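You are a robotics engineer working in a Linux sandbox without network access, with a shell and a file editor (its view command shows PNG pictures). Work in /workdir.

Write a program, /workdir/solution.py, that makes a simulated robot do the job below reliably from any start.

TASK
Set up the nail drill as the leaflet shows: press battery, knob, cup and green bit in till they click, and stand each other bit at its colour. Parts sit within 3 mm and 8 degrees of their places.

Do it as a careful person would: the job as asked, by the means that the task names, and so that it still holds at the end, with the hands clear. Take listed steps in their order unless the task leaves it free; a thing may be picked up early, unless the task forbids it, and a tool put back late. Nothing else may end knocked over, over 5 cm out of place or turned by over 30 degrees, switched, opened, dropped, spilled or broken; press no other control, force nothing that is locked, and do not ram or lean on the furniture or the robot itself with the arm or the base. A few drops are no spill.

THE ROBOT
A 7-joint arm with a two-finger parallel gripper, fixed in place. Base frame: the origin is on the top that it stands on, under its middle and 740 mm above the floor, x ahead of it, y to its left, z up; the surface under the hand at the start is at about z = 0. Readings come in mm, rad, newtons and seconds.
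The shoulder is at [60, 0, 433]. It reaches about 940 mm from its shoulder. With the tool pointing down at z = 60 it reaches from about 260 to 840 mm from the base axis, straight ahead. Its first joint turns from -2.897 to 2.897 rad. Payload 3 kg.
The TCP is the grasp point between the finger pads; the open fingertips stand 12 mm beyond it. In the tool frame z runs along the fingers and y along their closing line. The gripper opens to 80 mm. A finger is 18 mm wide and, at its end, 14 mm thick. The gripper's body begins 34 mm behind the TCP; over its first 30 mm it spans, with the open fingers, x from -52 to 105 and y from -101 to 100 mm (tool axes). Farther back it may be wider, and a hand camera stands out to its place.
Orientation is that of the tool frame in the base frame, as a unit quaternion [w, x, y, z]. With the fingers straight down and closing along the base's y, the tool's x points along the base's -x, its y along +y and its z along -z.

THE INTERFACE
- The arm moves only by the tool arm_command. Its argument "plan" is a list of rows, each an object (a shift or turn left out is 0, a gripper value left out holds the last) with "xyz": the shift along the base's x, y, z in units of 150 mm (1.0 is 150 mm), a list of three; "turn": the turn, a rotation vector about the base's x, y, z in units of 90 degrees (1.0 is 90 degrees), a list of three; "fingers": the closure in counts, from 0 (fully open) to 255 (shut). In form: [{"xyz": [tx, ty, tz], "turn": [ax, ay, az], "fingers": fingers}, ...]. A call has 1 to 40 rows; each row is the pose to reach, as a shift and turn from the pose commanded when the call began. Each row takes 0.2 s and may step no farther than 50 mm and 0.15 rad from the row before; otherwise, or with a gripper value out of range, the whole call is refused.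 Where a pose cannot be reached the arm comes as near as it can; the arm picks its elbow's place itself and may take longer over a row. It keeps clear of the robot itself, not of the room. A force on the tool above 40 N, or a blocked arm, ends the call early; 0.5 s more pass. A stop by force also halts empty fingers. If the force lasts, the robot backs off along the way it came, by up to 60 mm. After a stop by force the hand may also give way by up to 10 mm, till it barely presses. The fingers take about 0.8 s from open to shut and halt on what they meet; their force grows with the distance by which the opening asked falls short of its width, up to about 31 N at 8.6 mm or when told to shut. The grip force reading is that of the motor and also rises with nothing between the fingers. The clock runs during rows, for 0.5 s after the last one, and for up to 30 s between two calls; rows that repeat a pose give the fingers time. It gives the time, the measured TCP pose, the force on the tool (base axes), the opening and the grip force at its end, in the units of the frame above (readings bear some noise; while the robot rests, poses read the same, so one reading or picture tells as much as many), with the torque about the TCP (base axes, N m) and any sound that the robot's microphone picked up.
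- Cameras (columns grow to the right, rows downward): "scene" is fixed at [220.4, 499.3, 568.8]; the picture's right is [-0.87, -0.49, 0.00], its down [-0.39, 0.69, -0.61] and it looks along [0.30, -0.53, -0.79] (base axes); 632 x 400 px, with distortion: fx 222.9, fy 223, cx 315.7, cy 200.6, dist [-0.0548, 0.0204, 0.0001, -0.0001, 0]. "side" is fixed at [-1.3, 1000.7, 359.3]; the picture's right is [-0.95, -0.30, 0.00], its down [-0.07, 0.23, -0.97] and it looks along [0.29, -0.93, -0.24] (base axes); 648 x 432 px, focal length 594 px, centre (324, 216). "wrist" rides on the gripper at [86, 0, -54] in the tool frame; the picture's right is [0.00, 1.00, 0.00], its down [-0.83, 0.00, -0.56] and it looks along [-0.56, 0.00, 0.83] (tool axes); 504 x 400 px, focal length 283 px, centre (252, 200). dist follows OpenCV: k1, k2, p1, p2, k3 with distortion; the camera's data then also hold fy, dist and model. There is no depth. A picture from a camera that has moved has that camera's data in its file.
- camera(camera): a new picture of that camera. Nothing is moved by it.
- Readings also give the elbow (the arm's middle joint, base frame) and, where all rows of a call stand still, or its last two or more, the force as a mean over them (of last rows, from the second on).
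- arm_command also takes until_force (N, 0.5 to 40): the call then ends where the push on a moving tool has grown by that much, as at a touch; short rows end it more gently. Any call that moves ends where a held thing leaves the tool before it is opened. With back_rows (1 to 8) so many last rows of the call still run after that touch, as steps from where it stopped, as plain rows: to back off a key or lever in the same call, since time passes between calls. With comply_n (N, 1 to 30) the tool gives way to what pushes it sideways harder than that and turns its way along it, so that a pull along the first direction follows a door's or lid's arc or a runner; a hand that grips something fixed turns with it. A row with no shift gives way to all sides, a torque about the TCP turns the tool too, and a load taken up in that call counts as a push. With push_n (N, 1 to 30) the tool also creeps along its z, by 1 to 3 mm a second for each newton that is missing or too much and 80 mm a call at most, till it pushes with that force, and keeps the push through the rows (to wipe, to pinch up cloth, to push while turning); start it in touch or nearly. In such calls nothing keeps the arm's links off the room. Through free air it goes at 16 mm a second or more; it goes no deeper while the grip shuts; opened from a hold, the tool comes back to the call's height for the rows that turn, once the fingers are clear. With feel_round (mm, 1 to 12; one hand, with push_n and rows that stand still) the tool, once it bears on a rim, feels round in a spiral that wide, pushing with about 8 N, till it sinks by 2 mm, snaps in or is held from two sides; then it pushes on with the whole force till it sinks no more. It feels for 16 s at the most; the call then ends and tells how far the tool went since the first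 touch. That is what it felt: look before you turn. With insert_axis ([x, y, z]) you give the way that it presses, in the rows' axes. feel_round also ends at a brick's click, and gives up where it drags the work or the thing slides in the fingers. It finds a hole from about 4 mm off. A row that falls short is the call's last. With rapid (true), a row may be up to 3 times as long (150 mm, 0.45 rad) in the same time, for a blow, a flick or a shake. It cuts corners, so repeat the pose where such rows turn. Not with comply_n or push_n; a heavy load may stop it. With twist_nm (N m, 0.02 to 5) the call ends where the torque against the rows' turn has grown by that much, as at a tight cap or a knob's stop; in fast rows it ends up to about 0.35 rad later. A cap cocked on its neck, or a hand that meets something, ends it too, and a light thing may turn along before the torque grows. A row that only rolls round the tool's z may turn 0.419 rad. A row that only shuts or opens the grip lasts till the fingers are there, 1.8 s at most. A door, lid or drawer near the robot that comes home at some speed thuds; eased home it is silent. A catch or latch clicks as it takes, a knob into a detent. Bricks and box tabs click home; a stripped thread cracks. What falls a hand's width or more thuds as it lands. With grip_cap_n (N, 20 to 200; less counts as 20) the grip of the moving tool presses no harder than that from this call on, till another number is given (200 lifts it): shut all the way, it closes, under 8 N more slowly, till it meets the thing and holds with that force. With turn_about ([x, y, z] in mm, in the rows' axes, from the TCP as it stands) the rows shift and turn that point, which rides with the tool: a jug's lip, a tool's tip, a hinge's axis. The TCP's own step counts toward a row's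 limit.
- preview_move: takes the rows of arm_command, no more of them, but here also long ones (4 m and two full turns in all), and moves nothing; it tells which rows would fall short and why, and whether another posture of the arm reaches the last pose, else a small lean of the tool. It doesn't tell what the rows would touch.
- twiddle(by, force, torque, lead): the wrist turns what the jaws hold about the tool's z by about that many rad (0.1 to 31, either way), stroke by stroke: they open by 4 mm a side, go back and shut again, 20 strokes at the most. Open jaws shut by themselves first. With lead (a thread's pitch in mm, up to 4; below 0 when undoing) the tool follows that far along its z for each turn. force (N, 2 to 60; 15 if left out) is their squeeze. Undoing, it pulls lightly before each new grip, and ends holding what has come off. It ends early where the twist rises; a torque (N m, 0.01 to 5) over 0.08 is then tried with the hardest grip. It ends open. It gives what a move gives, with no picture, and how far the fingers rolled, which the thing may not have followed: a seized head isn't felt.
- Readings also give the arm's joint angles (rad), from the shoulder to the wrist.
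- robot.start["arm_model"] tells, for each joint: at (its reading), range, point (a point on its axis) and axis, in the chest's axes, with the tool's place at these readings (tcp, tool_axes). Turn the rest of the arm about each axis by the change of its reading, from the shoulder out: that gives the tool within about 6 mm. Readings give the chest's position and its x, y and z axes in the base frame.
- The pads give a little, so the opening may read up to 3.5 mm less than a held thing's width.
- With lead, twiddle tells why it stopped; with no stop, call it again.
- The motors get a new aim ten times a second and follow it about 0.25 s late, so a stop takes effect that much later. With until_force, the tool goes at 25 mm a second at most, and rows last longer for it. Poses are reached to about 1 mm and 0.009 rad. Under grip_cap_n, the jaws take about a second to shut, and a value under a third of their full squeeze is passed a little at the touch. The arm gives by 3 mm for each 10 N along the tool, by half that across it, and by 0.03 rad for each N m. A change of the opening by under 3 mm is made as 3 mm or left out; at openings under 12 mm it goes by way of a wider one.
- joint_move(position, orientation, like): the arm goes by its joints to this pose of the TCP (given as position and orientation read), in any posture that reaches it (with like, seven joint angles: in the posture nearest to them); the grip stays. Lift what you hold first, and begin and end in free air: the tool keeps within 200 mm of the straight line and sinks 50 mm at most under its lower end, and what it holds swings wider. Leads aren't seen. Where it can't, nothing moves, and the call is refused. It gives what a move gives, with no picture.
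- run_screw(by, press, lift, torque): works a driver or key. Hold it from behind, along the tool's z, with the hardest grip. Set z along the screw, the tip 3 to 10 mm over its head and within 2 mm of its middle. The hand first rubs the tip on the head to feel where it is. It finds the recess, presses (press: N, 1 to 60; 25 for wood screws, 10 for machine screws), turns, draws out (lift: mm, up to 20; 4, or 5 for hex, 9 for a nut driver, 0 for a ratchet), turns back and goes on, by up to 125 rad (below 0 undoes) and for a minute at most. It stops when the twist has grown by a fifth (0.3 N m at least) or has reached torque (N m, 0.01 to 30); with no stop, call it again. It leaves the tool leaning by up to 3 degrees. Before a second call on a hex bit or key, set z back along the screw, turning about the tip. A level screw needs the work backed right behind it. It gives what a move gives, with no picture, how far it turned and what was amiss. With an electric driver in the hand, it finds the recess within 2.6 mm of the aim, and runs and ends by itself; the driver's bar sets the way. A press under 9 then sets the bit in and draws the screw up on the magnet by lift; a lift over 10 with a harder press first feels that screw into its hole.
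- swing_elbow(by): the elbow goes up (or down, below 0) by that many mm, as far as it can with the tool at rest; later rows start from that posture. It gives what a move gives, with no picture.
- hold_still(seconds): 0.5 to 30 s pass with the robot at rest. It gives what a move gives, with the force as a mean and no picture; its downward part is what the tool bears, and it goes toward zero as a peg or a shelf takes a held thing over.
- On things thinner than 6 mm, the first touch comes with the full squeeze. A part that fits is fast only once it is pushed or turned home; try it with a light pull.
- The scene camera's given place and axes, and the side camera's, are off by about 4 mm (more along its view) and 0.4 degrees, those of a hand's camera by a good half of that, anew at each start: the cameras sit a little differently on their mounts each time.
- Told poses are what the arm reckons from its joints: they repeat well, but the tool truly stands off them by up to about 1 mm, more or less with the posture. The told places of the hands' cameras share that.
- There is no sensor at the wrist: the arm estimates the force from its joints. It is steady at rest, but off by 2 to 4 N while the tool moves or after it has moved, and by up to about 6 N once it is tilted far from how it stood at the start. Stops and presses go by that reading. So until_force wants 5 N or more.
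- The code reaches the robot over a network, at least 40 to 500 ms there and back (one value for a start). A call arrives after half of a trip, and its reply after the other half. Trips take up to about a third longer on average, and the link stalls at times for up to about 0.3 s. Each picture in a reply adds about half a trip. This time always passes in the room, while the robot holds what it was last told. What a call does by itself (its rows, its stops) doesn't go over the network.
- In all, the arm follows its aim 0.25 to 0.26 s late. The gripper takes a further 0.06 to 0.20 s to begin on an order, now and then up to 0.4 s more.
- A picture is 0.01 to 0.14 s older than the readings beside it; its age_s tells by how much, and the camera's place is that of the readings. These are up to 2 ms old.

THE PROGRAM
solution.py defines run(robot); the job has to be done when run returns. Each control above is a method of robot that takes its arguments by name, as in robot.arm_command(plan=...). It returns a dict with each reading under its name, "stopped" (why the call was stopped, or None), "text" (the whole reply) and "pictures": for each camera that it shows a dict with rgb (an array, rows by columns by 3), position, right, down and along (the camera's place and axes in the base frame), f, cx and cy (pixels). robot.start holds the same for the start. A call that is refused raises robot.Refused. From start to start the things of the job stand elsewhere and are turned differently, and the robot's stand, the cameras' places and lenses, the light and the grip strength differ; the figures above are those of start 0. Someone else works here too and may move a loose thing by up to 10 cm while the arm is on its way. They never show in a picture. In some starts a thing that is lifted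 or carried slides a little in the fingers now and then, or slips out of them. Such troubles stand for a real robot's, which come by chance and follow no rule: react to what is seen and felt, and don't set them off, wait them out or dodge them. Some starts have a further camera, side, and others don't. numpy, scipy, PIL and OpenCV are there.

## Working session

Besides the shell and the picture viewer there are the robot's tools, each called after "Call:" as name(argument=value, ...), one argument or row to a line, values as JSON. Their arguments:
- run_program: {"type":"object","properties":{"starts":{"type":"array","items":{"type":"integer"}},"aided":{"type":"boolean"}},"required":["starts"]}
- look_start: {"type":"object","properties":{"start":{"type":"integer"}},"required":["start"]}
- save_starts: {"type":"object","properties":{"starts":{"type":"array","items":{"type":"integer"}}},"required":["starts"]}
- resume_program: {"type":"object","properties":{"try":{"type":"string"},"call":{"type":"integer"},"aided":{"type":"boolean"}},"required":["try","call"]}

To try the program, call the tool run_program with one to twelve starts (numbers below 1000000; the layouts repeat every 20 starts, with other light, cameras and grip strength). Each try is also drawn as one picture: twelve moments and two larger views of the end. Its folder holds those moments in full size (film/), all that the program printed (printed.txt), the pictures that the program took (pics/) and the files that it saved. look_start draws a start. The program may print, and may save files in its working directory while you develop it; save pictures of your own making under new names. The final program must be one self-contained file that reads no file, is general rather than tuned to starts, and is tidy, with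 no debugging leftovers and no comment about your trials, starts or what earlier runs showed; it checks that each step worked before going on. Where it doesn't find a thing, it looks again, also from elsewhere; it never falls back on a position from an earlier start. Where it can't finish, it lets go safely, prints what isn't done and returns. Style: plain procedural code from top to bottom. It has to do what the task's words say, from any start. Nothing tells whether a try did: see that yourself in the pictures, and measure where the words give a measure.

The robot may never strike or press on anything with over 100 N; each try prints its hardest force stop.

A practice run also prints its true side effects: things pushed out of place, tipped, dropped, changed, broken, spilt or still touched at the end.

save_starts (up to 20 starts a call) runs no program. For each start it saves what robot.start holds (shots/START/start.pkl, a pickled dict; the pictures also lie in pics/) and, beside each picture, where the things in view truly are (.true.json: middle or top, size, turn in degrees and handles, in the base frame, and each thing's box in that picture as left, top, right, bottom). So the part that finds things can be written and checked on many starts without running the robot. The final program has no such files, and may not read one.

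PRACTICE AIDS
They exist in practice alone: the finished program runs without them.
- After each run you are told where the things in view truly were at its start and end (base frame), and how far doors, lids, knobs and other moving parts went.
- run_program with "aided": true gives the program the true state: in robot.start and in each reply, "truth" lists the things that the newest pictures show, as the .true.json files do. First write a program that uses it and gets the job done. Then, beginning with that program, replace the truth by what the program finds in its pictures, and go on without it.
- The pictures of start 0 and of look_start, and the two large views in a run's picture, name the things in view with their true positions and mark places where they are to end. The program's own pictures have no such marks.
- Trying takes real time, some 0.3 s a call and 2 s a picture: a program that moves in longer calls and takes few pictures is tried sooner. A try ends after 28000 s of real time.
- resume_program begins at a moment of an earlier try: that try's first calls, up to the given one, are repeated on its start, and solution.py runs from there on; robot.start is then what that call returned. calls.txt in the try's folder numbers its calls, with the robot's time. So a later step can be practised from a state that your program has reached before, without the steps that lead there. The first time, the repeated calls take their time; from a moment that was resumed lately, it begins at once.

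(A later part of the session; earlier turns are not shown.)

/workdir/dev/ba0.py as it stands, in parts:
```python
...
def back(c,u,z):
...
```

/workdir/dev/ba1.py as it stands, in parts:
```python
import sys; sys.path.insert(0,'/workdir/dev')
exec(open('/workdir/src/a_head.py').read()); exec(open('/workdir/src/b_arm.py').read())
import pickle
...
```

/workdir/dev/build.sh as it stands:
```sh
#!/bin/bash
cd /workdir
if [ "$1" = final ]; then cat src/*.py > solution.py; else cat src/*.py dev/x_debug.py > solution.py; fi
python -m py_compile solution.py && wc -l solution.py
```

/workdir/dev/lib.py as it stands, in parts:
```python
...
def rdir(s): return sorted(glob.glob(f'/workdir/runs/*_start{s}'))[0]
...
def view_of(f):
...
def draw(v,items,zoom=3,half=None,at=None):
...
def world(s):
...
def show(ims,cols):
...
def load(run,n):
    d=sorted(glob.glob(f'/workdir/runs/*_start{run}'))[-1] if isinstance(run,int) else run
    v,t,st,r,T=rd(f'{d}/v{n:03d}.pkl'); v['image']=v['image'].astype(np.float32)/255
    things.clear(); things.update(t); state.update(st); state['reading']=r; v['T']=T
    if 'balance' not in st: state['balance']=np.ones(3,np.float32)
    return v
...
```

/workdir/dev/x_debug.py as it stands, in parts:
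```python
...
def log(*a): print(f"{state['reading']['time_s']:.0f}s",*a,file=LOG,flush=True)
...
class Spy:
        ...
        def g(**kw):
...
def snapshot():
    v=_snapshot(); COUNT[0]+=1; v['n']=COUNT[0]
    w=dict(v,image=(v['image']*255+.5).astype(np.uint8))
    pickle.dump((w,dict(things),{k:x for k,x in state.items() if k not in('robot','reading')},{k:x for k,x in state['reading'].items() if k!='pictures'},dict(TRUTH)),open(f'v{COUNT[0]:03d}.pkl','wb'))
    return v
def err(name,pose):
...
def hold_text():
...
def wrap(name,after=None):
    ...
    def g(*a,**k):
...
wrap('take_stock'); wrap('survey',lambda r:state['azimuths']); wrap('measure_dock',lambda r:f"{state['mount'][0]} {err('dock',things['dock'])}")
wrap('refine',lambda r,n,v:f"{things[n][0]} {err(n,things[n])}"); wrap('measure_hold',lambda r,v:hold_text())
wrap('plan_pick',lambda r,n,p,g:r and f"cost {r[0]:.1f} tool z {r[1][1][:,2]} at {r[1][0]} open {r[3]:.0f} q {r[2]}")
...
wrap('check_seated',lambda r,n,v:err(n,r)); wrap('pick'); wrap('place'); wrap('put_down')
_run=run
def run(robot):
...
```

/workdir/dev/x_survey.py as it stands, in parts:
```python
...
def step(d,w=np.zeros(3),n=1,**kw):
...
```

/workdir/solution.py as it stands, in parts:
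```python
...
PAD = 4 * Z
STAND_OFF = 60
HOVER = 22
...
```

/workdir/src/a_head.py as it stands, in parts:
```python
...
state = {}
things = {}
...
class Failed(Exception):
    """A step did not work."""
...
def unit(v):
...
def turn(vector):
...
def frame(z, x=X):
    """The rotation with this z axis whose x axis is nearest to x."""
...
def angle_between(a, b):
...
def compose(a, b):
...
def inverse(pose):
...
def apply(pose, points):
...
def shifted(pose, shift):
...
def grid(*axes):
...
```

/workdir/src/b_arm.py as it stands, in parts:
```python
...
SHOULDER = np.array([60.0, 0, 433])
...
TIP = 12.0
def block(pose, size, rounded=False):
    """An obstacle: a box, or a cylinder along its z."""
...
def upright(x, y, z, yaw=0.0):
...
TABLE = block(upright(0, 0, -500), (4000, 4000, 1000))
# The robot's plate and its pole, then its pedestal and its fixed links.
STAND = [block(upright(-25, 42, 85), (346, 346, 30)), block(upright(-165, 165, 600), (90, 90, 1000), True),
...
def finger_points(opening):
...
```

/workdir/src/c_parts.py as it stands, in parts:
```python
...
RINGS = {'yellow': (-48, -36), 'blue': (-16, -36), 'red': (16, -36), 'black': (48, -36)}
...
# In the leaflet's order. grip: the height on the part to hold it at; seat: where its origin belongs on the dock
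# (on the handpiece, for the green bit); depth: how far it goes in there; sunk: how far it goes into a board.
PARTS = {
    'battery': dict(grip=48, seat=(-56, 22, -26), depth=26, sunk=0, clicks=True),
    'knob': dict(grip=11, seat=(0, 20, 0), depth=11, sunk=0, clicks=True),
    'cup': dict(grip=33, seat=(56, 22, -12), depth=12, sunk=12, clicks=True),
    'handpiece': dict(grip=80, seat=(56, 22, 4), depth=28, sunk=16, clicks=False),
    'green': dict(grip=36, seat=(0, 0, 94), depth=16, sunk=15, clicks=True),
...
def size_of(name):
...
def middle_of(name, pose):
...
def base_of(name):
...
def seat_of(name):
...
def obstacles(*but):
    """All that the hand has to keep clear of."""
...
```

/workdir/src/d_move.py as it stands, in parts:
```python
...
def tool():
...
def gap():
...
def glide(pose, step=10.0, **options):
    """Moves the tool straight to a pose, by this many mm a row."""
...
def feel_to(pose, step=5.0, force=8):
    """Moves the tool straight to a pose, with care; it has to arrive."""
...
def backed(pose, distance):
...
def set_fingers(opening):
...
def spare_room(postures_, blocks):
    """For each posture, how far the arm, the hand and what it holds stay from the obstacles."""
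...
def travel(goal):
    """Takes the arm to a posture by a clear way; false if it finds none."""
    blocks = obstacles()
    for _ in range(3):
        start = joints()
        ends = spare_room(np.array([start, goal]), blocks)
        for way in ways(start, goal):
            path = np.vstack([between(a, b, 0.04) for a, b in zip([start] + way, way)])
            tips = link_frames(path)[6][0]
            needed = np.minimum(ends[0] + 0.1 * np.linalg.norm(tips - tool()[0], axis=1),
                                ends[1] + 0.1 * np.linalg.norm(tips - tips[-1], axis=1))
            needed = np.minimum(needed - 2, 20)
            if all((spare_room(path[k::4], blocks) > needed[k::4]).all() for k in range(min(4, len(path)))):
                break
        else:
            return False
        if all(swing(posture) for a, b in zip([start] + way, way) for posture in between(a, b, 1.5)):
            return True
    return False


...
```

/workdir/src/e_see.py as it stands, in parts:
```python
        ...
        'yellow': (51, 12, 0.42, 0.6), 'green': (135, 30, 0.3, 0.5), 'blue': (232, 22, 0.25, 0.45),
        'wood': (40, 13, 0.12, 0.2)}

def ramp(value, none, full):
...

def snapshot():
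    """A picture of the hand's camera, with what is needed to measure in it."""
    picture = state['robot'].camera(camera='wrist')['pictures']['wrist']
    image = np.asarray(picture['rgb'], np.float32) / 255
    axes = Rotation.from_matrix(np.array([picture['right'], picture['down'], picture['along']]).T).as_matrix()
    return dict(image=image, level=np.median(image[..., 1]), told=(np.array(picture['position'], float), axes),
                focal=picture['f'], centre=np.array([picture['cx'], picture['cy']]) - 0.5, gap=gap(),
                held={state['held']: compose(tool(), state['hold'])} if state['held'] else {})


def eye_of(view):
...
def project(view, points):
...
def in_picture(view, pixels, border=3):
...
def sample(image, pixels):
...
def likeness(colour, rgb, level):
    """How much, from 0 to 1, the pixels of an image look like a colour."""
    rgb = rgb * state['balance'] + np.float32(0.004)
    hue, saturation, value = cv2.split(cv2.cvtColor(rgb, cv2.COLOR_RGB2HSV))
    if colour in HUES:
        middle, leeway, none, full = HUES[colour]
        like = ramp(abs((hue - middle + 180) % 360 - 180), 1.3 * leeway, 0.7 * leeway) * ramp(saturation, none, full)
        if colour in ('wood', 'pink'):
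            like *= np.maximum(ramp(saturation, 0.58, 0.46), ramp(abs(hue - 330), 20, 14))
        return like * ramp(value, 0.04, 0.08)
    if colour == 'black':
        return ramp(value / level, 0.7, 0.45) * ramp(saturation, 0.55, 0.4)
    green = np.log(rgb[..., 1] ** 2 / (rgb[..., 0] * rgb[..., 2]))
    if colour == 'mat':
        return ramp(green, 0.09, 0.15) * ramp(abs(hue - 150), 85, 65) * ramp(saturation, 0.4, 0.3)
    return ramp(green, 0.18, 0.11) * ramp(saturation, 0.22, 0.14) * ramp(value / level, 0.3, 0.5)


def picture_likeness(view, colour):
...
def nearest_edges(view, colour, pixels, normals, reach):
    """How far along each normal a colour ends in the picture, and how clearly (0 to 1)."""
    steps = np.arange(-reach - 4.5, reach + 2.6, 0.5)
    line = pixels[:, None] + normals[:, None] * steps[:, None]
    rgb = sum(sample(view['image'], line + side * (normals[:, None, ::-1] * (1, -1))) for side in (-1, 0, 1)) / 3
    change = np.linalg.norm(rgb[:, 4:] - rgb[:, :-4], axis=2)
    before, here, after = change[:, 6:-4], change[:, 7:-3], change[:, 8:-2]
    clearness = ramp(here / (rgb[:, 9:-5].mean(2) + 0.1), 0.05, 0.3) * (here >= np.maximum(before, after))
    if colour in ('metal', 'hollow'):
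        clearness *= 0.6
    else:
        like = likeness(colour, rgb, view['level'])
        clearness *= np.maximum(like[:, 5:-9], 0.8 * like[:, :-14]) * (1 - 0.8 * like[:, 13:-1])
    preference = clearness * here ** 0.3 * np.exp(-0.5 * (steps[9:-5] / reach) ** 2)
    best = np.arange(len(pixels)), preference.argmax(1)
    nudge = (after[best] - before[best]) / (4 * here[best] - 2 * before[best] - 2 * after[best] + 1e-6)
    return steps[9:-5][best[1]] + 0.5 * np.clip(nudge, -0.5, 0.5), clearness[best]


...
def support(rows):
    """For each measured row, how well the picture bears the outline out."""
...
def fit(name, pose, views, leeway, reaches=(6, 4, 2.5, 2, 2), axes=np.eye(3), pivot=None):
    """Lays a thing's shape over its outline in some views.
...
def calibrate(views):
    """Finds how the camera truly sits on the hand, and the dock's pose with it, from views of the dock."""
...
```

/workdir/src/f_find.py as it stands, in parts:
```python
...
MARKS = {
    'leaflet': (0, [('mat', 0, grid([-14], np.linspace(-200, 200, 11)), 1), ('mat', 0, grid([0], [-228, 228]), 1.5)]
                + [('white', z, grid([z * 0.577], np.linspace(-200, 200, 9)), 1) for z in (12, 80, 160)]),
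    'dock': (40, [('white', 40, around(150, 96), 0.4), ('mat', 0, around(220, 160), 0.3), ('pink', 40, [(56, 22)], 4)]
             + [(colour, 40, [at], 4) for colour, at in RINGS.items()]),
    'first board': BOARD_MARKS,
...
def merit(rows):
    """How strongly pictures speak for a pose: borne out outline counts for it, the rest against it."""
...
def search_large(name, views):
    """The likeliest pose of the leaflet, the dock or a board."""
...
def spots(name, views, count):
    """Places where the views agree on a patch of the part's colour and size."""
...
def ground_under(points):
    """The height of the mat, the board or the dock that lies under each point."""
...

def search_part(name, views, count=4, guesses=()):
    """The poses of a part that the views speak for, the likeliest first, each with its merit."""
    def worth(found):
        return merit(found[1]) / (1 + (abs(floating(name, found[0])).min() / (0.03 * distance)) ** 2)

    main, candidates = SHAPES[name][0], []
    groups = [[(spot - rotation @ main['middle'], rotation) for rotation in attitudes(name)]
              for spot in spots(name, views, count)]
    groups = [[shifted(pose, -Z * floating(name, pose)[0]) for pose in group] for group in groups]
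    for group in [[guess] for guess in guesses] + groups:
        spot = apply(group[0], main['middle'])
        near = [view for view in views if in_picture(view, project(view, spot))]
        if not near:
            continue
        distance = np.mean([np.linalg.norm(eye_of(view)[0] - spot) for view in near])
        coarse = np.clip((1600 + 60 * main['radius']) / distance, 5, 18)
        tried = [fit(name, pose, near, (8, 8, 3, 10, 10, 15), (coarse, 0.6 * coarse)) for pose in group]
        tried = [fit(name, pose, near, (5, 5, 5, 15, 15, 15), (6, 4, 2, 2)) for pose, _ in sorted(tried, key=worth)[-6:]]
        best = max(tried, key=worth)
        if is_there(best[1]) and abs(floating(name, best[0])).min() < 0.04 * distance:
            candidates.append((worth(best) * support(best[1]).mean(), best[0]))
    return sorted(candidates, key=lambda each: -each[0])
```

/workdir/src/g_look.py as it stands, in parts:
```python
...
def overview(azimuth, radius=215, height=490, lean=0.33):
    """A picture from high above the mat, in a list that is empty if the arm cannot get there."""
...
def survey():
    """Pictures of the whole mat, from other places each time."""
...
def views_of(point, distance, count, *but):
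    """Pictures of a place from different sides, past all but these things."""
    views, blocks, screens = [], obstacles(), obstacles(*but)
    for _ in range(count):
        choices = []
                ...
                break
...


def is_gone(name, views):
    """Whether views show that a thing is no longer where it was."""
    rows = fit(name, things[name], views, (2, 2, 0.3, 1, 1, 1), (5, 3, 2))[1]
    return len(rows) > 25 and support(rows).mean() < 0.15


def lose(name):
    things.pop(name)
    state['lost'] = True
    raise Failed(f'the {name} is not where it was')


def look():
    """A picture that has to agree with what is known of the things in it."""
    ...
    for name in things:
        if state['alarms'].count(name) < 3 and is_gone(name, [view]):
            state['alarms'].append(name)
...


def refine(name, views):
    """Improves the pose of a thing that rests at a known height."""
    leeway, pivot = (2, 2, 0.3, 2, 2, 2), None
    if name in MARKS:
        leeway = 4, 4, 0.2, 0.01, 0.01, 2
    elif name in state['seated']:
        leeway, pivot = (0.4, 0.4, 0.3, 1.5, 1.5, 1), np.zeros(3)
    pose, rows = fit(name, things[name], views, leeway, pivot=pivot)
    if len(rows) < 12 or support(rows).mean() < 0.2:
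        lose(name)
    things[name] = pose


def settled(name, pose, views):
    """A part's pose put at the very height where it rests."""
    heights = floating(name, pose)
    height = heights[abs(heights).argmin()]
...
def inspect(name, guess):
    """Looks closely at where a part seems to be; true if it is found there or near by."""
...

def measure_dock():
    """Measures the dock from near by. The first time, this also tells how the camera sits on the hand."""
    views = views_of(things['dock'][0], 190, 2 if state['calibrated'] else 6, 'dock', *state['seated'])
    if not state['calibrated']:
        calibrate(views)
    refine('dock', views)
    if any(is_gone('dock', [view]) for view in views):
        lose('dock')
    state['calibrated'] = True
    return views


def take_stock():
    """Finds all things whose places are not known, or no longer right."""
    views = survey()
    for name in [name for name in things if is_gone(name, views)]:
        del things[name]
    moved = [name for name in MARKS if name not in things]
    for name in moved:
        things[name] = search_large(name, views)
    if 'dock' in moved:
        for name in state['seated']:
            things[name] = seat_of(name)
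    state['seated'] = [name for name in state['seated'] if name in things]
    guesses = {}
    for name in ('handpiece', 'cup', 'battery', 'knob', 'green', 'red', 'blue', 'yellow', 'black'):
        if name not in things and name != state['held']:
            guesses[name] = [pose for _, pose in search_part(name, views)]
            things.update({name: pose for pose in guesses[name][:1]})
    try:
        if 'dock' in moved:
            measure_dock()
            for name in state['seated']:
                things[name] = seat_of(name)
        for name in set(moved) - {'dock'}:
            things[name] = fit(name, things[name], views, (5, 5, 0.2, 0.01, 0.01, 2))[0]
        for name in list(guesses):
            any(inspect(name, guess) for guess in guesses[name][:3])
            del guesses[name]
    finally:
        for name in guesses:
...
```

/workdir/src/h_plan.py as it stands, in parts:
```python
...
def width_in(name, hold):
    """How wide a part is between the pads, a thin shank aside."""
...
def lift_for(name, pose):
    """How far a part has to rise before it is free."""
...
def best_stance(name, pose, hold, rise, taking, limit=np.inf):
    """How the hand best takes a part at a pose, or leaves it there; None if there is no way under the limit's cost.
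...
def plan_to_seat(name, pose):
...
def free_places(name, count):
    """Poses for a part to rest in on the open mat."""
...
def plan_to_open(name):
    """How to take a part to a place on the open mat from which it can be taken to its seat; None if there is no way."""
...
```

View /workdir/out/a.png

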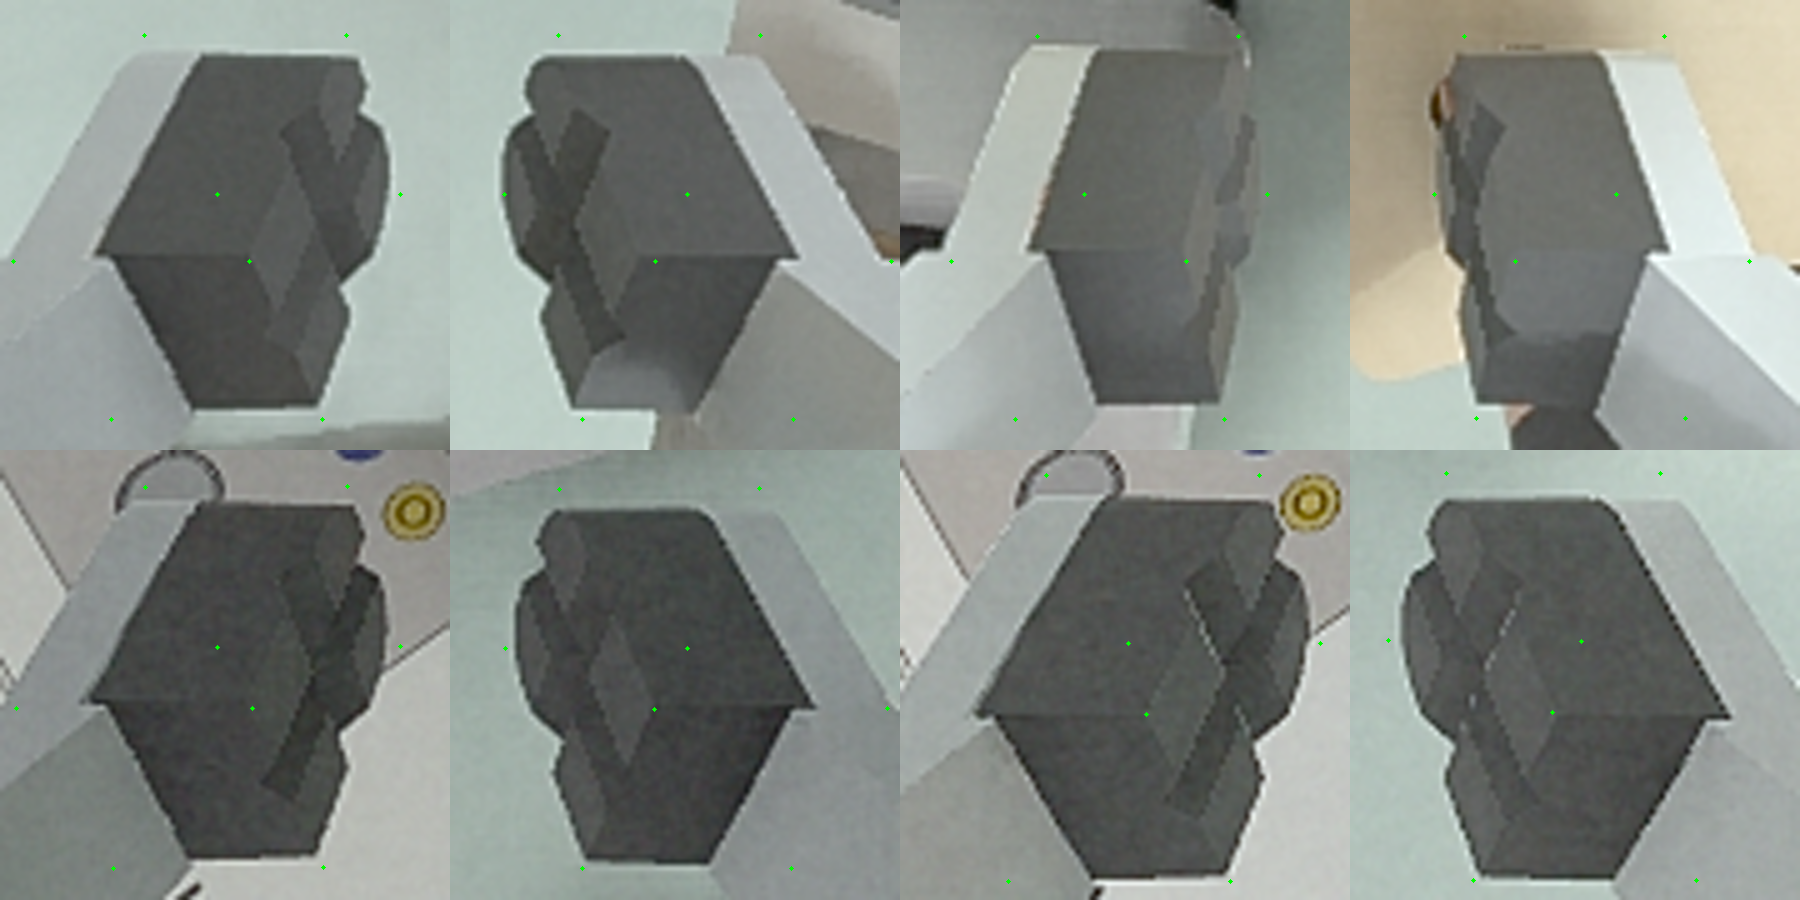

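```bash
cd /workdir && cat > dev/t12.py <<'E'
exec(open('/workdir/dev/lib.py').read())
d='/workdir/runs/011_start205'
V=[load(d,n) for n in (38,39,40)]; hand=tool(); P=things['knob']; print(hand)
I=[load(d,n) for n in (18,19)]; load(d,38); P=things['knob']
for name,views in (('inspect',I),('38',V[:1]),('39',V[1:2]),('40',V[2:]),('joint',V),('all',I+V)):
    for sz in (0.05,0.3,2):
        p,rows=fit('knob',(np.r_[P[0][:2],19.6],np.eye(3)),views,(2,2,sz,.3,.3,1),(4,2.5,2,2)); print(name,sz,p[0],'in hand',apply(inverse(hand),p[0]),round(support(rows).mean(),2))
for n in (41,42,43,44):
    v=load(d,n); hand=tool()
    for sz in (.05,2):
        p,rows=fit('knob',compose(hand,(np.array([0,0,15.]),frame(-Z))),[v],(2,2,sz,.3,.3,1),(4,2.5,2,2),axes=hand[1]); print(n,sz,apply(inverse(hand),p[0]),round(support(rows).mean(),2))
V=[load(d,n) for n in (42,43,44)]; print(hand[1])
for name,views in (('42',V[:1]),('44',V[2:]),('joint',V)):
    for sz in (.05,2):
        p,rows=fit('dock',(np.r_[things['dock'][0][:2],39.6],things['dock'][1]),views,(4,4,sz,.01,.01,2)); print(name,sz,p[0],apply(p,(0,20,0)),round(support(rows).mean(),2))
E
python dev/t12.py
```

```text
(array([244.1, 379. ,  34.9]), array([[-0.87,  0.5 ,  0.  ],
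       [ 0.5 ,  0.87, -0.  ],
       [-0.  , -0.  , -1.  ]]))
inspect 0.05 [244.44 378.31  19.59] in hand [-0.6  -0.4  15.31] 0.45
inspect 0.3 [244.44 378.32  19.47] in hand [-0.59 -0.39 15.44] 0.45
inspect 2 [244.43 378.33  19.41] in hand [-0.59 -0.39 15.49] 0.45
38 0.05 [243.64 378.76  19.6 ] in hand [ 0.32 -0.42 15.3 ] 0.45
38 0.3 [243.68 378.74  19.53] in hand [ 0.27 -0.42 15.37] 0.45
38 2 [244.15 378.47  18.81] in hand [-0.27 -0.41 16.1 ] 0.45
39 0.05 [243.78 378.78  19.6 ] in hand [ 0.21 -0.33 15.3 ] 0.49
39 0.3 [243.9  378.71  19.47] in hand [ 0.07 -0.33 15.43] 0.49
39 2 [244.41 378.42  18.9 ] in hand [-0.52 -0.33 16.  ] 0.49
40 0.05 [242.79 378.96  19.58] in hand [ 1.15 -0.67 15.32] 0.48
40 0.3 [243.28 378.67  19.22] in hand [ 0.58 -0.67 15.68] 0.48
40 2 [244.53 377.93  18.35] in hand [-0.86 -0.69 16.55] 0.53
joint 0.05 [243.58 378.78  19.54] in hand [ 0.38 -0.42 15.36] 0.41
joint 0.3 [244.25 378.29  18.66] in hand [-0.45 -0.52 16.25] 0.45
joint 2 [244.42 378.17  18.48] in hand [-0.65 -0.53 16.42] 0.45
all 0.05 [243.99 378.54  19.42] in hand [-0.1  -0.43 15.49] 0.4
all 0.3 [244.27 378.33  18.75] in hand [-0.44 -0.47 16.15] 0.44
all 2 [244.29 378.31  18.69] in hand [-0.47 -0.48 16.21] 0.44
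41 0.05 [-0.11  0.17 15.01] 0.52
41 2 [-0.56  0.17 15.3 ] 0.52
42 0.05 [ 0.1  -0.09 15.01] 0.56
42 2 [-0.56 -0.07 15.44] 0.57
43 0.05 [ 0.13 -0.16 15.01] 0.5
43 2 [-0.35 -0.18 15.33] 0.5
44 0.05 [-0.16 -0.01 15.  ] 0.38
44 2 [-0.31  0.   15.1 ] 0.38
[[-0.61  0.79  0.01]
 [ 0.79  0.61 -0.02]
 [-0.02 -0.   -1.  ]]
42 0.05 [314.62 203.76  39.5 ] [328.23 218.41  39.51] 0.92
42 2 [314.55 203.48  38.98] [328.12 218.17  38.98] 0.99
44 0.05 [314.65 203.8   39.49] [328.27 218.45  39.49] 0.9
44 2 [314.56 203.49  39.04] [328.14 218.18  39.04] 0.98
joint 0.05 [314.63 203.59  39.31] [328.22 218.27  39.31] 0.94
joint 2 [314.6 203.4  39. ] [328.17 218.09  39.  ] 0.97
```

```bash
cd /workdir && python - <<'E'
def sub(p,*pairs):
    s=open(p).read()
    for a,b in zip(pairs[::2],pairs[1::2]):
        assert s.count(a)==1,(p,a,s.count(a))
        s=s.replace(a,b)
    open(p,'w').write(s)
sub('src/e_see.py',"'wood': (40, 13, 0.12, 0.2)","'wood': (43, 17, 0.12, 0.2)",
"""    return dict(image=image, level=np.median(image[..., 1]), told=""","""    return dict(image=image, level=light_level(image), told=""",
'''def snapshot():''','''def light_level(image):
    """For each pixel, how bright the brighter things around it are."""
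    value = cv2.medianBlur(image.max(2), 5)
    return cv2.GaussianBlur(cv2.dilate(value, np.ones((35, 35))), (0, 0), 10) + 0.01


def snapshot():''',
"ramp(value / level, 0.7, 0.45)","ramp(value / level, 0.68, 0.45)",
"ramp(value / level, 0.3, 0.5)","ramp(value / level, 0.25, 0.4)",
"like = likeness(colour, rgb, view['level'])","like = likeness(colour, rgb, sample(view['level'], pixels[:, None]))")
sub('src/d_move.py',"""            needed = np.minimum(ends[0] + 0.1 * np.linalg.norm(tips - tool()[0], axis=1),
                                ends[1] + 0.1 * np.linalg.norm(tips - tips[-1], axis=1))
            needed = np.minimum(needed - 2, 20)
            if all((spare_room(path[k::4], blocks) > needed[k::4]).all() for k in range(min(4, len(path)))):
                break
""","""            needed, lowest = 20, 110
            for end, spare in zip((tool()[0], tips[-1]), spares):
                needed = np.minimum(needed, spare - 2 + 0.1 * np.linalg.norm(tips - end, axis=1))
                lowest = np.minimum(lowest, end[2] - 5 + np.linalg.norm((tips - end)[:, :2], axis=1))
            if (tips[:, 2] > lowest).all() and all((spare_room(path[k::4], blocks) > needed[k::4]).all()
                                                   for k in range(min(4, len(path)))):
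                break
""","ends = spare_room(","spares = spare_room(")
sub('src/g_look.py',"views, blocks, screens = [], obstacles(), obstacles(*but)","views, blocks, screens = [], obstacles() + [shifted_table], obstacles(*but)".replace('shifted_table','LOW_AIR'),
"""    rows = fit(name, things[name], views, (2, 2, 0.3, 1, 1, 1), (5, 3, 2))[1]""","""    rows = fit(name, things[name], views, (3, 3, 1.5, 2, 2, 2), (10, 6, 3, 2))[1]""",
"""    things.pop(name)
    state['lost'] = True""","""    things.pop(name)
    state['seated'] = [each for each in state['seated'] if each in things or each != name]
    state['lost'] = True""".replace("each in things or each != name","each != name"),
"""        if state['alarms'].count(name) < 3 and is_gone(name, [view]):""","""        if name not in state['seated'] and state['alarms'].count(name) < 3 and is_gone(name, [view]):""")
s=open('src/g_look.py').read()
old=s[s.index('def refine'):s.index('def settled')]
new='''def refine(name, views):
    """Improves the pose of a thing from views near by."""
    leeway, pivot = (2, 2, 1, 2, 2, 2), None
    if name in MARKS:
        leeway = 4, 4, 1, 0.01, 0.01, 2
    elif name in state['seated']:
        leeway, pivot = (0.4, 0.4, 0.5, 1.5, 1.5, 1), np.zeros(3)
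    elif name in ('battery', 'knob') and things[name][1][2, 2] > 0.995:
        leeway = 2, 2, 1, 0.2, 0.2, 2
    pose, rows = fit(name, things[name], views, leeway, pivot=pivot)
    if len(rows) < 12 or support(rows).mean() < 0.2:
        lose(name)
    return pose


'''
s=s.replace(old,new)
old=s[s.index('def measure_dock'):]
new='''def measure_dock():
    """Measures the dock and what sits on it from near by. The first time, this also tells how the camera sits."""
    views = views_of(things['dock'][0], 190, 2 if state['calibrated'] else 6, 'dock', *state['seated'])
    if not state['calibrated']:
        calibrate(views)
    things['dock'] = refine('dock', views)
    if any(is_gone('dock', [view]) for view in views):
        lose('dock')
    state['calibrated'] = True
    for name in state['seated']:
        things[name] = seat_of(name)
    for name in state['seated']:
        if is_gone(name, views):
            lose(name)


def take_stock():
    """Finds all things whose places are not known, or no longer right."""
    views = survey()
    gone = [name for name in things if is_gone(name, views)]
    for name in set(gone) - set(state['seated']):
        del things[name]
    moved = [name for name in MARKS if name not in things]
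    for name in moved:
        things[name] = search_large(name, views)
    for name in state['seated']:
        if base_of(name) in things:
            things[name] = seat_of(name)
    guesses = {}
    for name in ('handpiece', 'cup', 'battery', 'knob', 'green', 'red', 'blue', 'yellow', 'black'):
        if name not in things and name != state['held']:
            guesses[name] = [pose for _, pose in search_part(name, views)]
            things.update({name: pose for pose in guesses[name][:1]})
    try:
        if 'dock' in moved or set(gone) & set(state['seated']):
            measure_dock()
        for name in set(moved) - {'dock'}:
            things[name] = fit(name, things[name], views, (5, 5, 0.2, 0.01, 0.01, 2))[0]
        for name in list(guesses):
            any(inspect(name, guess) for guess in guesses[name][:3])
            del guesses[name]
    finally:
        for name in guesses:
            things.pop(name, None)
    state['lost'] = False
'''
s=s.replace(old,new); open('src/g_look.py','w').write(s)
sub('src/b_arm.py',"# The robot's plate and its pole","LOW_AIR = block(upright(0, 0, -440), (4000, 4000, 1000))\n# The robot's plate and its pole")
sub('src/g_look.py',"""    for name in state['seated']:
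        things[name] = seat_of(name)
    for name in state['seated']:
        if is_gone(name, views):""","""    move_with_dock()
    for name in state['seated']:
        if is_gone(name, views):""","""    for name in state['seated']:
        if base_of(name) in things:
            things[name] = seat_of(name)
""","""    move_with_dock()
""",'''def measure_dock():''','''def move_with_dock():
    for name in PARTS:
        if name in state['seated'] and base_of(name) in things:
            things[name] = seat_of(name)


def measure_dock():''')
E
cat > src/i_job.py <<'E'


# ---------------------------------------------------------------- taking and placing

# Where to try next when a part lands beside its way in: along and across the line of sight, in steps.
TRIES = [(0, 0), (1, 0), (-1, 0), (0, 1), (0, -1), (2, 0), (-2, 0), (1, 1), (-1, -1), (1, -1), (-1, 1)]


def go_to(plan):
    if not plan or not travel(plan['posture']):
        raise Failed('the arm found no way')


def measure_hold(view, *guesses):
    """Finds how the held part sits in the fingers: as it was gripped, unless the picture is clearly against that."""
    name, hand = state['held'], tool()
    pivot = apply(inverse(state['grasped']), PAD)
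    pose, rows = fit(name, compose(hand, state['grasped']), [view], (0.3, 0.6, 0.3, 2, 1, 1), axes=hand[1], pivot=pivot)
    best = 1.2 * merit(rows) + 3, pose, rows
    guesses = list(guesses)
    for slide, swivel in grid([0, -4, 4, -9, 9], [0, -0.2, 0.2, -0.45, 0.45]):
        rotation = turn(Y * swivel) @ state['grasped'][1]
        guesses.append((PAD - rotation @ (pivot + Z * slide), rotation))
    for guess in guesses:
        pose, rows = fit(name, compose(hand, guess), [view], (2, 1, 2, 3, 4, 3), (9, 6, 4, 2, 2), hand[1], pivot)
        if merit(rows) > best[0] and len(rows) > 12:
            best = merit(rows), pose, rows
            state['grasped'] = compose(inverse(hand), pose)
    if len(best[2]) < 12 or support(best[2]).mean() < 0.2:
        raise Failed(f'the {name} is not seen in the fingers')
    state['hold'] = compose(inverse(hand), best[1])


def pick(name, plan):
    """Takes a part and lifts it clear."""
    set_fingers(plan['opening'])
    go_to(plan)
    start, grip, views = state['aim'], Z * PARTS[name]['grip'], []
    rise = lift_for(name, things[name])
    try:
        for distance in (28, 6, 0):
            views.append(look())
            pose = refine(name, views)
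            grasp = shifted(plan['stance'], (apply(pose, grip) - apply(things[name], grip)) * (1, 1, 0))
            tips = apply(grasp, finger_points(gap()))
            if distance or (tips[:, 2] - ground_under(tips)).min() > 2.5:
                feel_to(backed(grasp, distance))
            else:
                feel_to(shifted(grasp, 2 * Z), 2)
                glide(shifted(grasp, -4 * Z), 0.7, until_force=5)
                glide(shifted(grasp, Z * (tool()[0][2] + 0.7 - grasp[0][2])))
        set_fingers(0)
        position, rotation = compose(inverse(tool()), pose)
        squared = frame(rotation[:, 2] * (1, 0, 1), rotation[:, 0])
        middle = (position + rotation @ grip) * (1, 0, 1)
        if not 0.5 * size_of(name)[1] < gap() < width_in(name, (position, rotation)) + 3:
            lose(name)
    except Failed:
        set_fingers(plan['opening'])
        glide(start, 5, until_force=10)
        raise
    del things[name]
    state['held'] = name
    state['hold'] = state['grasped'] = middle - squared @ grip, squared
    feel_to(shifted(state['aim'], Z * rise), 3, 12)
    feel_to(backed(state['aim'], 40), 6, 12)
    measure_hold(snapshot(), (middle - rotation @ grip, rotation))


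def let_go(opening):
    """Eases off, opens the fingers and draws them back."""
    name = state['held']
    glide(shifted(state['aim'], Z * (tool()[0] - state['aim'][0])[2]), 2)
    things[name], state['held'] = compose(tool(), state['hold']), None
    set_fingers(opening)
    glide(backed(state['aim'], STAND_OFF), 6, until_force=12)


def over_seat(name, height):
    """The tool's pose that has the held part this high over its seat, turned as little as can be."""
    seat = seat_of(name)
    rotation = state['aim'][1] @ state['hold'][1]
    if name == 'battery':
        rotation = frame(Z, seat[1][:, 0] * (seat[1][:, 0] @ rotation[:, 0]))
    return compose((apply(seat, Z * height), frame(seat[1][:, 2], rotation[:, 0])), inverse(state['hold']))


def push_in(name, goal, rim):
    """Pushes the tool down towards a pose till the part is home; false if it is held up this high over it."""
    axis, idle = seat_of(name)[1][:, 2], np.array(state['reading']['force'])
    glide(shifted(goal, -axis), 1.5, until_force=6)
    for _ in range(PARTS[name]['depth'] + 25):
        push, left = (state['reading']['force'] - idle) @ axis, (tool()[0] - goal[0]) @ axis
        if clicked():
            break
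        if left > rim and push > 7:
            return False
        if left < -6 or push > (32 if PARTS[name]['clicks'] else 5 if left < 3 else 10):
            break
        glide(shifted(state['aim'], -axis), 1)
    return True


def clicked():
    return 'snap' in state['heard'] or 'click' in state['heard']


def press(name):
    """Presses with the shut fingers on a part that stands in its seat, till it clicks."""
    seat = seat_of(name)
    hold = Z * (TIP + size_of(name)[2]), frame(-Z)
    plan = best_stance(name, seat, hold, 30, False)
    set_fingers(0)
    go_to(plan)
    state['heard'] = ''
    push_in(name, plan['stance'], 30)
    glide(shifted(plan['stance'], Z * 50), 5)


def offset_from_seat(name, views):
    """How far the views show a part to stand over its seat; None if they don't show it there."""
    seat = seat_of(name)
    tried = [fit(name, shifted(seat, Z * rise), views, (0.6, 0.6, 4, 2, 2, 2), (9, 6, 4, 2, 2), pivot=np.zeros(3))
             for rise in (0, 5, 10)]
    pose, rows = max(tried, key=lambda each: merit(each[1]))
    if len(rows) > 12 and support(rows).mean() > 0.2 and angle_between(pose[1][:, 2], seat[1][:, 2]) < 8:
        if np.linalg.norm((pose[0] - seat[0])[:2]) < 2.5:
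            return pose[0][2] - seat[0][2]
    return None


def place(name):
    """Brings the held part to its seat, puts it in and lets go of it."""
    base, depth, views = base_of(name), PARTS[name]['depth'], []
    plan = best_stance(name, seat_of(name), state['hold'], depth + HOVER, False)
    go_to(plan)
    try:
        for height in (10, 4, 3):
            views.append(look())
            things[base] = refine(base, views)
            measure_hold(views[-1])
            feel_to(over_seat(name, depth + height), 3)
        sight = frame(Z, seat_of(name)[0] - eye_of(views[-1])[0])
        state['heard'] = ''
        for along, across in TRIES:
            aside = sight @ (along, across, 0) * PARTS[name]['play']
            feel_to(shifted(over_seat(name, depth + 3), aside), 2)
            if push_in(name, shifted(over_seat(name, 0), aside), depth - 3):
                break
            glide(shifted(state['aim'], Z * 7), 3)
            measure_hold(look())
        else:
            raise Failed(f'the {name} did not find its way in')
        if not clicked():
            offset = offset_from_seat(name, [snapshot()])
            if offset is None or offset > depth - 5:
                raise Failed(f'the {name} did not go in')
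    except Failed:
        if state['held']:
            glide(shifted(state['aim'], Z * (depth + 10)), 3, until_force=15)
        raise
    let_go(plan['opening'])
    finish(name, clicked())


def finish(name, fast):
    """Makes sure that a part in its seat is all the way home."""
    if PARTS[name]['clicks'] and not fast:
        press(name)
    offset = offset_from_seat(name, [snapshot()])
    if offset is None or abs(offset) > 2:
        offset = offset_from_seat(name, views_of(middle_of(name, seat_of(name)), 150, 2, name, base_of(name)))
    if offset is None or abs(offset) > 2.5:
        lose(name)
    things[name] = seat_of(name)
    state['seated'].append(name)


def put_down(places):
    """Lays the held part on the mat, in the first of these poses that the hand can bring it to."""
    name = state['held']
    for pose in places:
        plan = best_stance(name, pose, state['hold'], HOVER, False)
        if plan and travel(plan['posture']):
            glide(shifted(plan['stance'], Z * 6), 4, until_force=6)
            glide(shifted(plan['stance'], -Z * 12), 1, until_force=5)
            let_go(plan['opening'])
            inspect(name, things[name])
            return
    raise Failed(f'there was no place to put the {name} down')


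def bring_into_open(name):
    plan = plan_to_open(name)
    if not plan:
        raise Failed(f'the hand cannot get at the {name}')
    pick(name, plan)
    put_down([plan['goal'], *free_places(name, 30)])


def clear_the_way():
    """Moves the loose bits into the open that could not be reached once the dock is full."""
    known = dict(things)
    for name in PARTS:
        if name not in RINGS:
            things[name] = seat_of(name)
    awkward = [name for name in RINGS if name in things and not plan_to_seat(name, things[name])]
    things.clear()
    things.update(known)
    for name in awkward:
        attempt(bring_into_open, name)
        if state['held'] or state['lost']:
            break


def install(name):
    """Gets a part from wherever it is into its place."""
    if state['lost'] or (name not in things and name != state['held']):
        take_stock()
    if base_of(name) not in things or (name not in things and name != state['held']):
        raise Failed(f'the {name} or its place was not found')
    if state['held']:
        measure_hold(snapshot())
        return place(name)
    offset = apply(inverse(seat_of(name)), things[name][0])
    if np.linalg.norm(offset[:2]) < 2.5 and offset[2] < (PARTS[name]['depth'] - 4 if PARTS[name]['clicks'] else 2):
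        return finish(name, False)
    plan = plan_to_seat(name, things[name])
    if not plan:
        bring_into_open(name)
        return install(name)
    pick(name, plan)
    place(name)


def attempt(step, *arguments):
    """Runs a step; false, with a word on why, if it fails."""
    try:
        step(*arguments)
    except (Failed, state['robot'].Refused) as trouble:
        print(f'Trouble: {trouble}.')
        return False
    return True


def run(robot):
    state.update(robot=robot, reading=robot.start, heard='', held=None, hold=None, walls=[], azimuths=[50, 15, -20],
                 mount=upright(0, 0, 0), calibrated=False, lost=True, alarms=[], seated=[], shyness=0)
    state['aim'] = tool()
    glide(shifted(tool(), Z * (430 - tool()[0][2]) - 40 * unit((tool()[0] - SHOULDER) * (1, 1, 0))), 30)
    if any(attempt(take_stock) for _ in range(4)):
        clear_the_way()
    failures = dict.fromkeys(PARTS, 0)
    while len(state['seated']) < len(PARTS):
        waiting = [name for name in PARTS if name not in state['seated']]
        name = min(waiting, key=failures.get) if waiting[0] in RINGS else waiting[0]
        if failures[name] >= 6:
            break
        state['shyness'] = failures[name]
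        if state['held'] and (state['held'] != name or failures[name] % 2 == 0 and not state['lost']):
            attempt(put_down, free_places(state['held'], 30))
        if not attempt(install, state['held'] or name):
            failures[name] += 1
        elif len(state['seated']) == len(PARTS):
            attempt(measure_dock)
    if state['held']:
        attempt(put_down, free_places(state['held'], 60))
    overview(15)
    waiting = [name for name in PARTS if name not in state['seated']]
    print('Not done: ' + ', '.join(waiting) if waiting else 'The nail drill is set up.')
E
python - <<'E'
import re
p='/workdir/src/c_parts.py'; s=open(p).read()
for n,v in dict(battery=1.5,knob=1.2,cup=1.5,handpiece=1.5,green=1.2,black=2,red=2,blue=2,yellow=2).items():
    s=re.sub(rf"('{n}': dict\(grip.*?), clicks",rf"\1, play={v}, clicks",s)
s=s.replace("depth: how far it goes in there; sunk: how far it goes into a board.","depth: how far it goes in there; sunk: how far it goes into a board;\n# play: how far beside its way in it may come down and still find it.")
open(p,'w').write(s)
p='/workdir/dev/x_debug.py'; s=open(p).read()
s=s.replace("w=dict(v,image=(v['image']*255+.5).astype(np.uint8))","w=dict(v,image=(v['image']*255+.5).astype(np.uint8),level=None)")
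s=s[:s.index("wrap('refine'")]+'''wrap('refine',lambda r,n,v:f"{r[0]} {err(n,r)}"); wrap('measure_hold',lambda r,v,*g:hold_text()+(' SLID' if r else ''))
def plan_text(r,n,p=None):
    p=p or things[n]
    if not r or p is not things[n]: return bool(r)
    h=compose(inverse(r['stance']),p)
    return f"cost {r['cost']:.1f} slant {np.degrees(np.arctan2(-h[1][0,2],-h[1][2,2])):.0f} skew {np.degrees(np.arcsin(h[1][1,2])):.0f} at {r['stance'][0]} open {r['opening']:.0f} q {r['posture']} goal {r['goal'][0]}"
wrap('plan_to_seat',plan_text); wrap('plan_to_open',plan_text)
wrap('push_in',lambda r,n,g,rim:f"{r} left {(tool()[0]-g[0])} F {state['reading']['force']} {state['heard']}")
wrap('offset_from_seat',lambda r,n,v:f"{r} {err(n,seat_of(n))}"); wrap('pick'); wrap('place'); wrap('put_down'); wrap('press')
_mh=measure_hold
def measure_hold(v,*g):
    a=state['grasped']; before=f"grasped grip@{apply(a,Z*PARTS[state['held']]['grip'])} tip@{a[0]}"
    if g: log('  ',before)
    _mh(v,*g)
    if a is not state['grasped']: log('   SLID from',before)
'''+s[s.index("_run=run"):]
open(p,'w').write(s)
p='/workdir/dev/lib.py'; s=open(p).read()
s=s.replace("v['image']=v['image'].astype(np.float32)/255","v['image']=v['image'].astype(np.float32)/255; v['level']=light_level(v['image'])")
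open(p,'w').write(s)
E
dev/build.sh; export OMP_NUM_THREADS=1 OPENBLAS_NUM_THREADS=1; (timeout 560 python dev/t5.py 100 101 110 114 103 107 > out/a.txt 2>&1 & timeout 560 python dev/t5.py 109 112 115 116 117 119 > out/b.txt 2>&1; wait); cat out/a.txt out/b.txt
python - <<'E'
exec(open('/workdir/dev/lib.py').read())
d='/workdir/runs/011_start202'
V=[load(d,n) for n in range(1,6)]; load(d,12)
print(list(things))
for n in ('battery','black','knob'): print(n,[(round(a),p[0]) for a,p in search_part(n,V)],V[-1]['T'].get(n,{}).get('centre'))
E
```

```text
1581 solution.py
100 10.1 leafl 2/-0/0.68 dock 3/0/0.85 first 2/-0/0.84 secon 3/-0/0.62
    32.6 hand 3/2:0/0.67/1 cup 14/82:90/0.70/2 batt 3/2:0/0.55/3 knob 3/7:0/0.65/4 gree 3/1:0/0.97/3 red 3/3:3/0.95/4 blue 3/1:0/0.99/3 yell 3/4:3/0.93/4 blac 5/15:0/0.93/4
101 7.9 leafl 6/1/0.71 dock 5/0/0.68 first 5/-0/0.65 secon 3/-0/0.51
    31.0 hand 2/1:0/0.71/2 cup 4/5:0/0.55/2 batt 3/1:0/0.67/3 knob 3/7:0/0.69/3 gree 3/3:0/0.97/2 red 3/3:3/0.92/3 blue 2/102:101/0.79/3 yell 2/3:3/0.89/4 blac 2/5:0/0.92/3
110 6.5 leafl 2/0/0.65 dock 4/-0/0.77 first 2/-0/0.76 secon 1/-0/0.39
    19.8 hand 3/2:0/0.62/1 cup 4/3:0/0.46/1 batt 2/1:0/0.63/1 knob 2/4:0/0.59/4 gree 1/1:0/0.84/2 red 1/3:3/0.91/4 blue 2/31:30/0.61/3 yell 4/5:3/0.78/3 blac 2/5:0/0.92/4
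114 5.5 leafl 4/0/0.72 dock 3/-0/0.82 first 2/0/0.86 secon 3/0/0.54
    21.1 hand 1/0:0/0.69/2 cup 2/3:0/0.52/2 batt 3/2:0/0.64/3 knob 2/7:0/0.68/4 gree 3/1:0/0.94/2 red 2/4:3/0.91/3 blue 3/98:101/0.70/4 yell 1/1:3/0.91/3 blac 2/85:82/0.69/3
103 7.3 leafl 5/-1/0.67 dock 5/-0/0.81 first 2/-1/0.66 secon 1/-0/0.74
    28.8 hand 1/1:0/0.78/2 cup 2/108:108/0.86/3 battery NONE knob 4/8:0/0.69/4 gree 2/1:0/0.94/3 red 2/3:3/0.90/4 blue 1/1:0/0.98/2 yell 1/5:3/0.90/4 blac 2/3:0/0.94/3
107 5.7 leafl 4/0/0.69 dock 3/0/0.72 first 2/0/0.74 secon 3/-1/0.75
    26.5 hand 2/0:0/0.70/2 cup 2/93:90/0.88/2 batt 3/1:0/0.73/1 knob 1/1:0/0.66/3 gree 2/1:0/0.94/3 red 3/4:3/0.95/4 blue 3/1:0/0.99/4 yell 4/4:3/0.94/4 blac 2/83:82/0.71/4
109 7.8 leafl 45/0/0.46 dock 4/-0/0.73 first 4/0/0.78 secon 3/-0/0.49
    26.5 hand 1/1:0/0.72/2 cup 4/70:70/0.69/3 batt 1/1:0/0.72/3 knob 1/3:0/0.64/4 gree 2/1:0/0.96/2 red 1/3:3/0.94/3 blue 1/3:0/1.00/2 yell 4/3:3/0.91/4 blac 1/83:82/0.69/4
112 8.6 leafl 1/0/0.84 dock 2/0/0.78 first 2/0/0.78 secon 3/0/0.48
    31.0 hand 3/2:0/0.68/2 cup 16/109:106/0.71/3 batt 4/1:0/0.62/4 knob 4/5:0/0.61/4 gree 1/3:0/0.85/4 red 3/1:3/0.75/3 blue 3/0:0/0.99/3 yell 2/1:3/0.80/3 blac 2/3:0/0.88/4
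115 6.9 leafl 1/-0/0.64 dock 1/-1/0.64 first 2/-0/0.75 secon 1/0/0.64
    23.7 hand 5/1:0/0.62/1 cup 4/85:90/0.70/2 batt 8/5:0/0.49/1 knob 3/7:0/0.63/4 gree 5/3:0/0.88/3 red 5/5:3/0.80/4 blue 4/5:0/0.88/3 yell 6/3:3/0.92/4 blac 4/8:0/0.80/4
116 5.4 leafl 6/-1/0.61 dock 2/0/0.94 first 2/0/0.89 secon 4/-1/0.76
    23.3 hand 2/1:0/0.64/2 cup 4/1:0/0.60/2 batt 4/0:0/0.60/1 knob 3/6:0/0.62/4 gree 4/2:0/0.96/2 red 3/2:3/0.96/3 blue 2/2:0/0.99/2 yell 3/6:3/0.90/4 blac 3/84:82/0.73/4
117 6.0 leafl 4/0/0.72 dock 3/-0/0.43 first 1/0/0.55 secon 3/0/0.32
    23.9 hand 1/3:0/0.61/1 cup 1/3:0/0.47/1 batt 1/1:0/0.64/2 knob 1/6:0/0.59/4 gree 2/3:0/0.89/3 red 2/3:3/0.83/3 blue 1/98:101/0.66/4 yell 2/4:3/0.78/4 blac 2/87:82/0.57/4
119 6.7 leafl 2/0/0.87 dock 2/0/0.91 first 0/-0/0.79 secon 493/14/0.72
    24.1 hand 1/0:0/0.64/2 cup 2/1:0/0.62/2 batt 2/0:0/0.60/1 knob 2/3:0/0.61/1 gree 4/6:0/0.84/2 red 1/3:3/0.94/3 blue 14/126:30/0.67/2 yell 2/2:3/0.86/3 blac 2/1:0/0.89/4
['leaflet', 'dock', 'first board', 'second board', 'handpiece', 'cup', 'knob', 'green', 'red', 'blue', 'yellow', 'black']
battery [(43, array([207.15, 467.57,  17.49]))] [205.0, 467.0, 49.0]
black [(23, array([307.61,  22.41,  -4.12])), (6, array([265.69, 233.98,  28.97])), (5, array([374.57, 143.98,  42.33])), (4, array([198.19, 486.04,  38.72]))] [285.0, 23.0, 5.0]
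knob [(46, array([226.89, 389.49,  17.84])), (45, array([226.8 , 389.67,  17.68])), (6, array([115.03, 781.42,  14.7 ]))] [226.0, 390.0, 29.0]
```

```bash
cd /workdir && python - <<'E'
exec(open('/workdir/dev/lib.py').read())
ims=[]
for s,ks in ((103,(0,1,4)),):
    world(s); V=[view_of(f'{rdir(s)}/s{k}.pkl') for k in range(5)]
    for v in V:
        u=project(v,middle_of('battery',things['battery']))
        if in_picture(v,u):
            ims.append(draw(v,[('battery',things['battery'])],4,50))
            L=picture_likeness(v,'black'); w=dict(v,image=np.dstack([L]*3)); ims.append(draw(w,[],4,50,middle_of('battery',things['battery'])))
            x,y=u.astype(int); print(v['image'][y,x],v['level'][y,x],np.median(v['image'][...,1]))
    p=things.pop('battery'); print(p[0],spots('battery',V,4)); print([(a,q[0]) for a,q in search_part('battery',V,4,[p])])
show(ims,4)
E
```

```text
[0.48 0.35 0.34] 0.82900834 0.5764706
[0.31 0.31 0.29] 0.93007034 0.67058825
[219.75 543.02  18.69] [array([276.19, 230.98,  40.  ]), array([405.98, 157.54,  22.  ]), array([272.92, 128.84,  40.  ]), array([415.56, 522.18,  13.  ])]
[(np.float64(35.356554796116065), array([220.82, 544.74,  18.82]))]
```

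View /workdir/out/a.png

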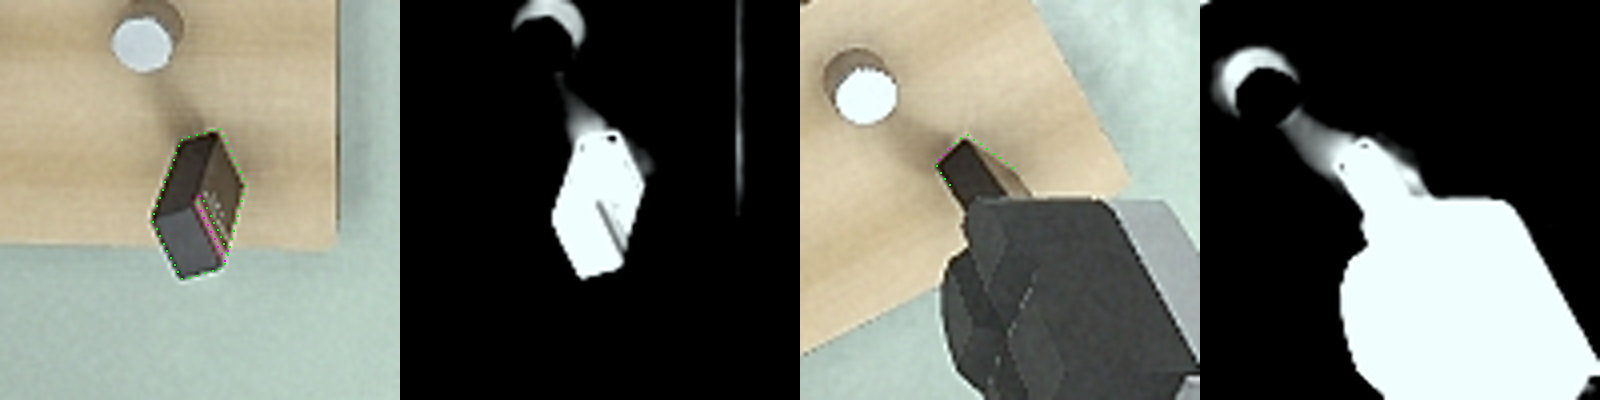

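```bash
cd /workdir && cat >> dev/lib.py <<'E'
E
cat > dev/sub.py <<'E'
def sub(p,*pairs):
    s=open(p).read()
    for a,b in zip(pairs[::2],pairs[1::2]):
        assert s.count(a)==1,(p,a,s.count(a))
        s=s.replace(a,b)
    open(p,'w').write(s)
def between(p,a,b,new):
    s=open(p).read(); i=s.index(a); j=s.index(b,i) if b else len(s); open(p,'w').write(s[:i]+new+s[j:])
E
python - <<'E'
exec(open('dev/sub.py').read())
sub('src/f_find.py',"def search_part(name, views, count=4, guesses=()):","def search_part(name, views, count=9, guesses=()):",
"""            candidates.append((worth(best) * support(best[1]).mean(), best[0]))
""","""            candidates.append((worth(best) * support(best[1]).mean(), best[0]))
            if candidates[-1][0] > 30 and len(group) > 1:
                break
""")
E
dev/build.sh
```

```text
1583 solution.py
```

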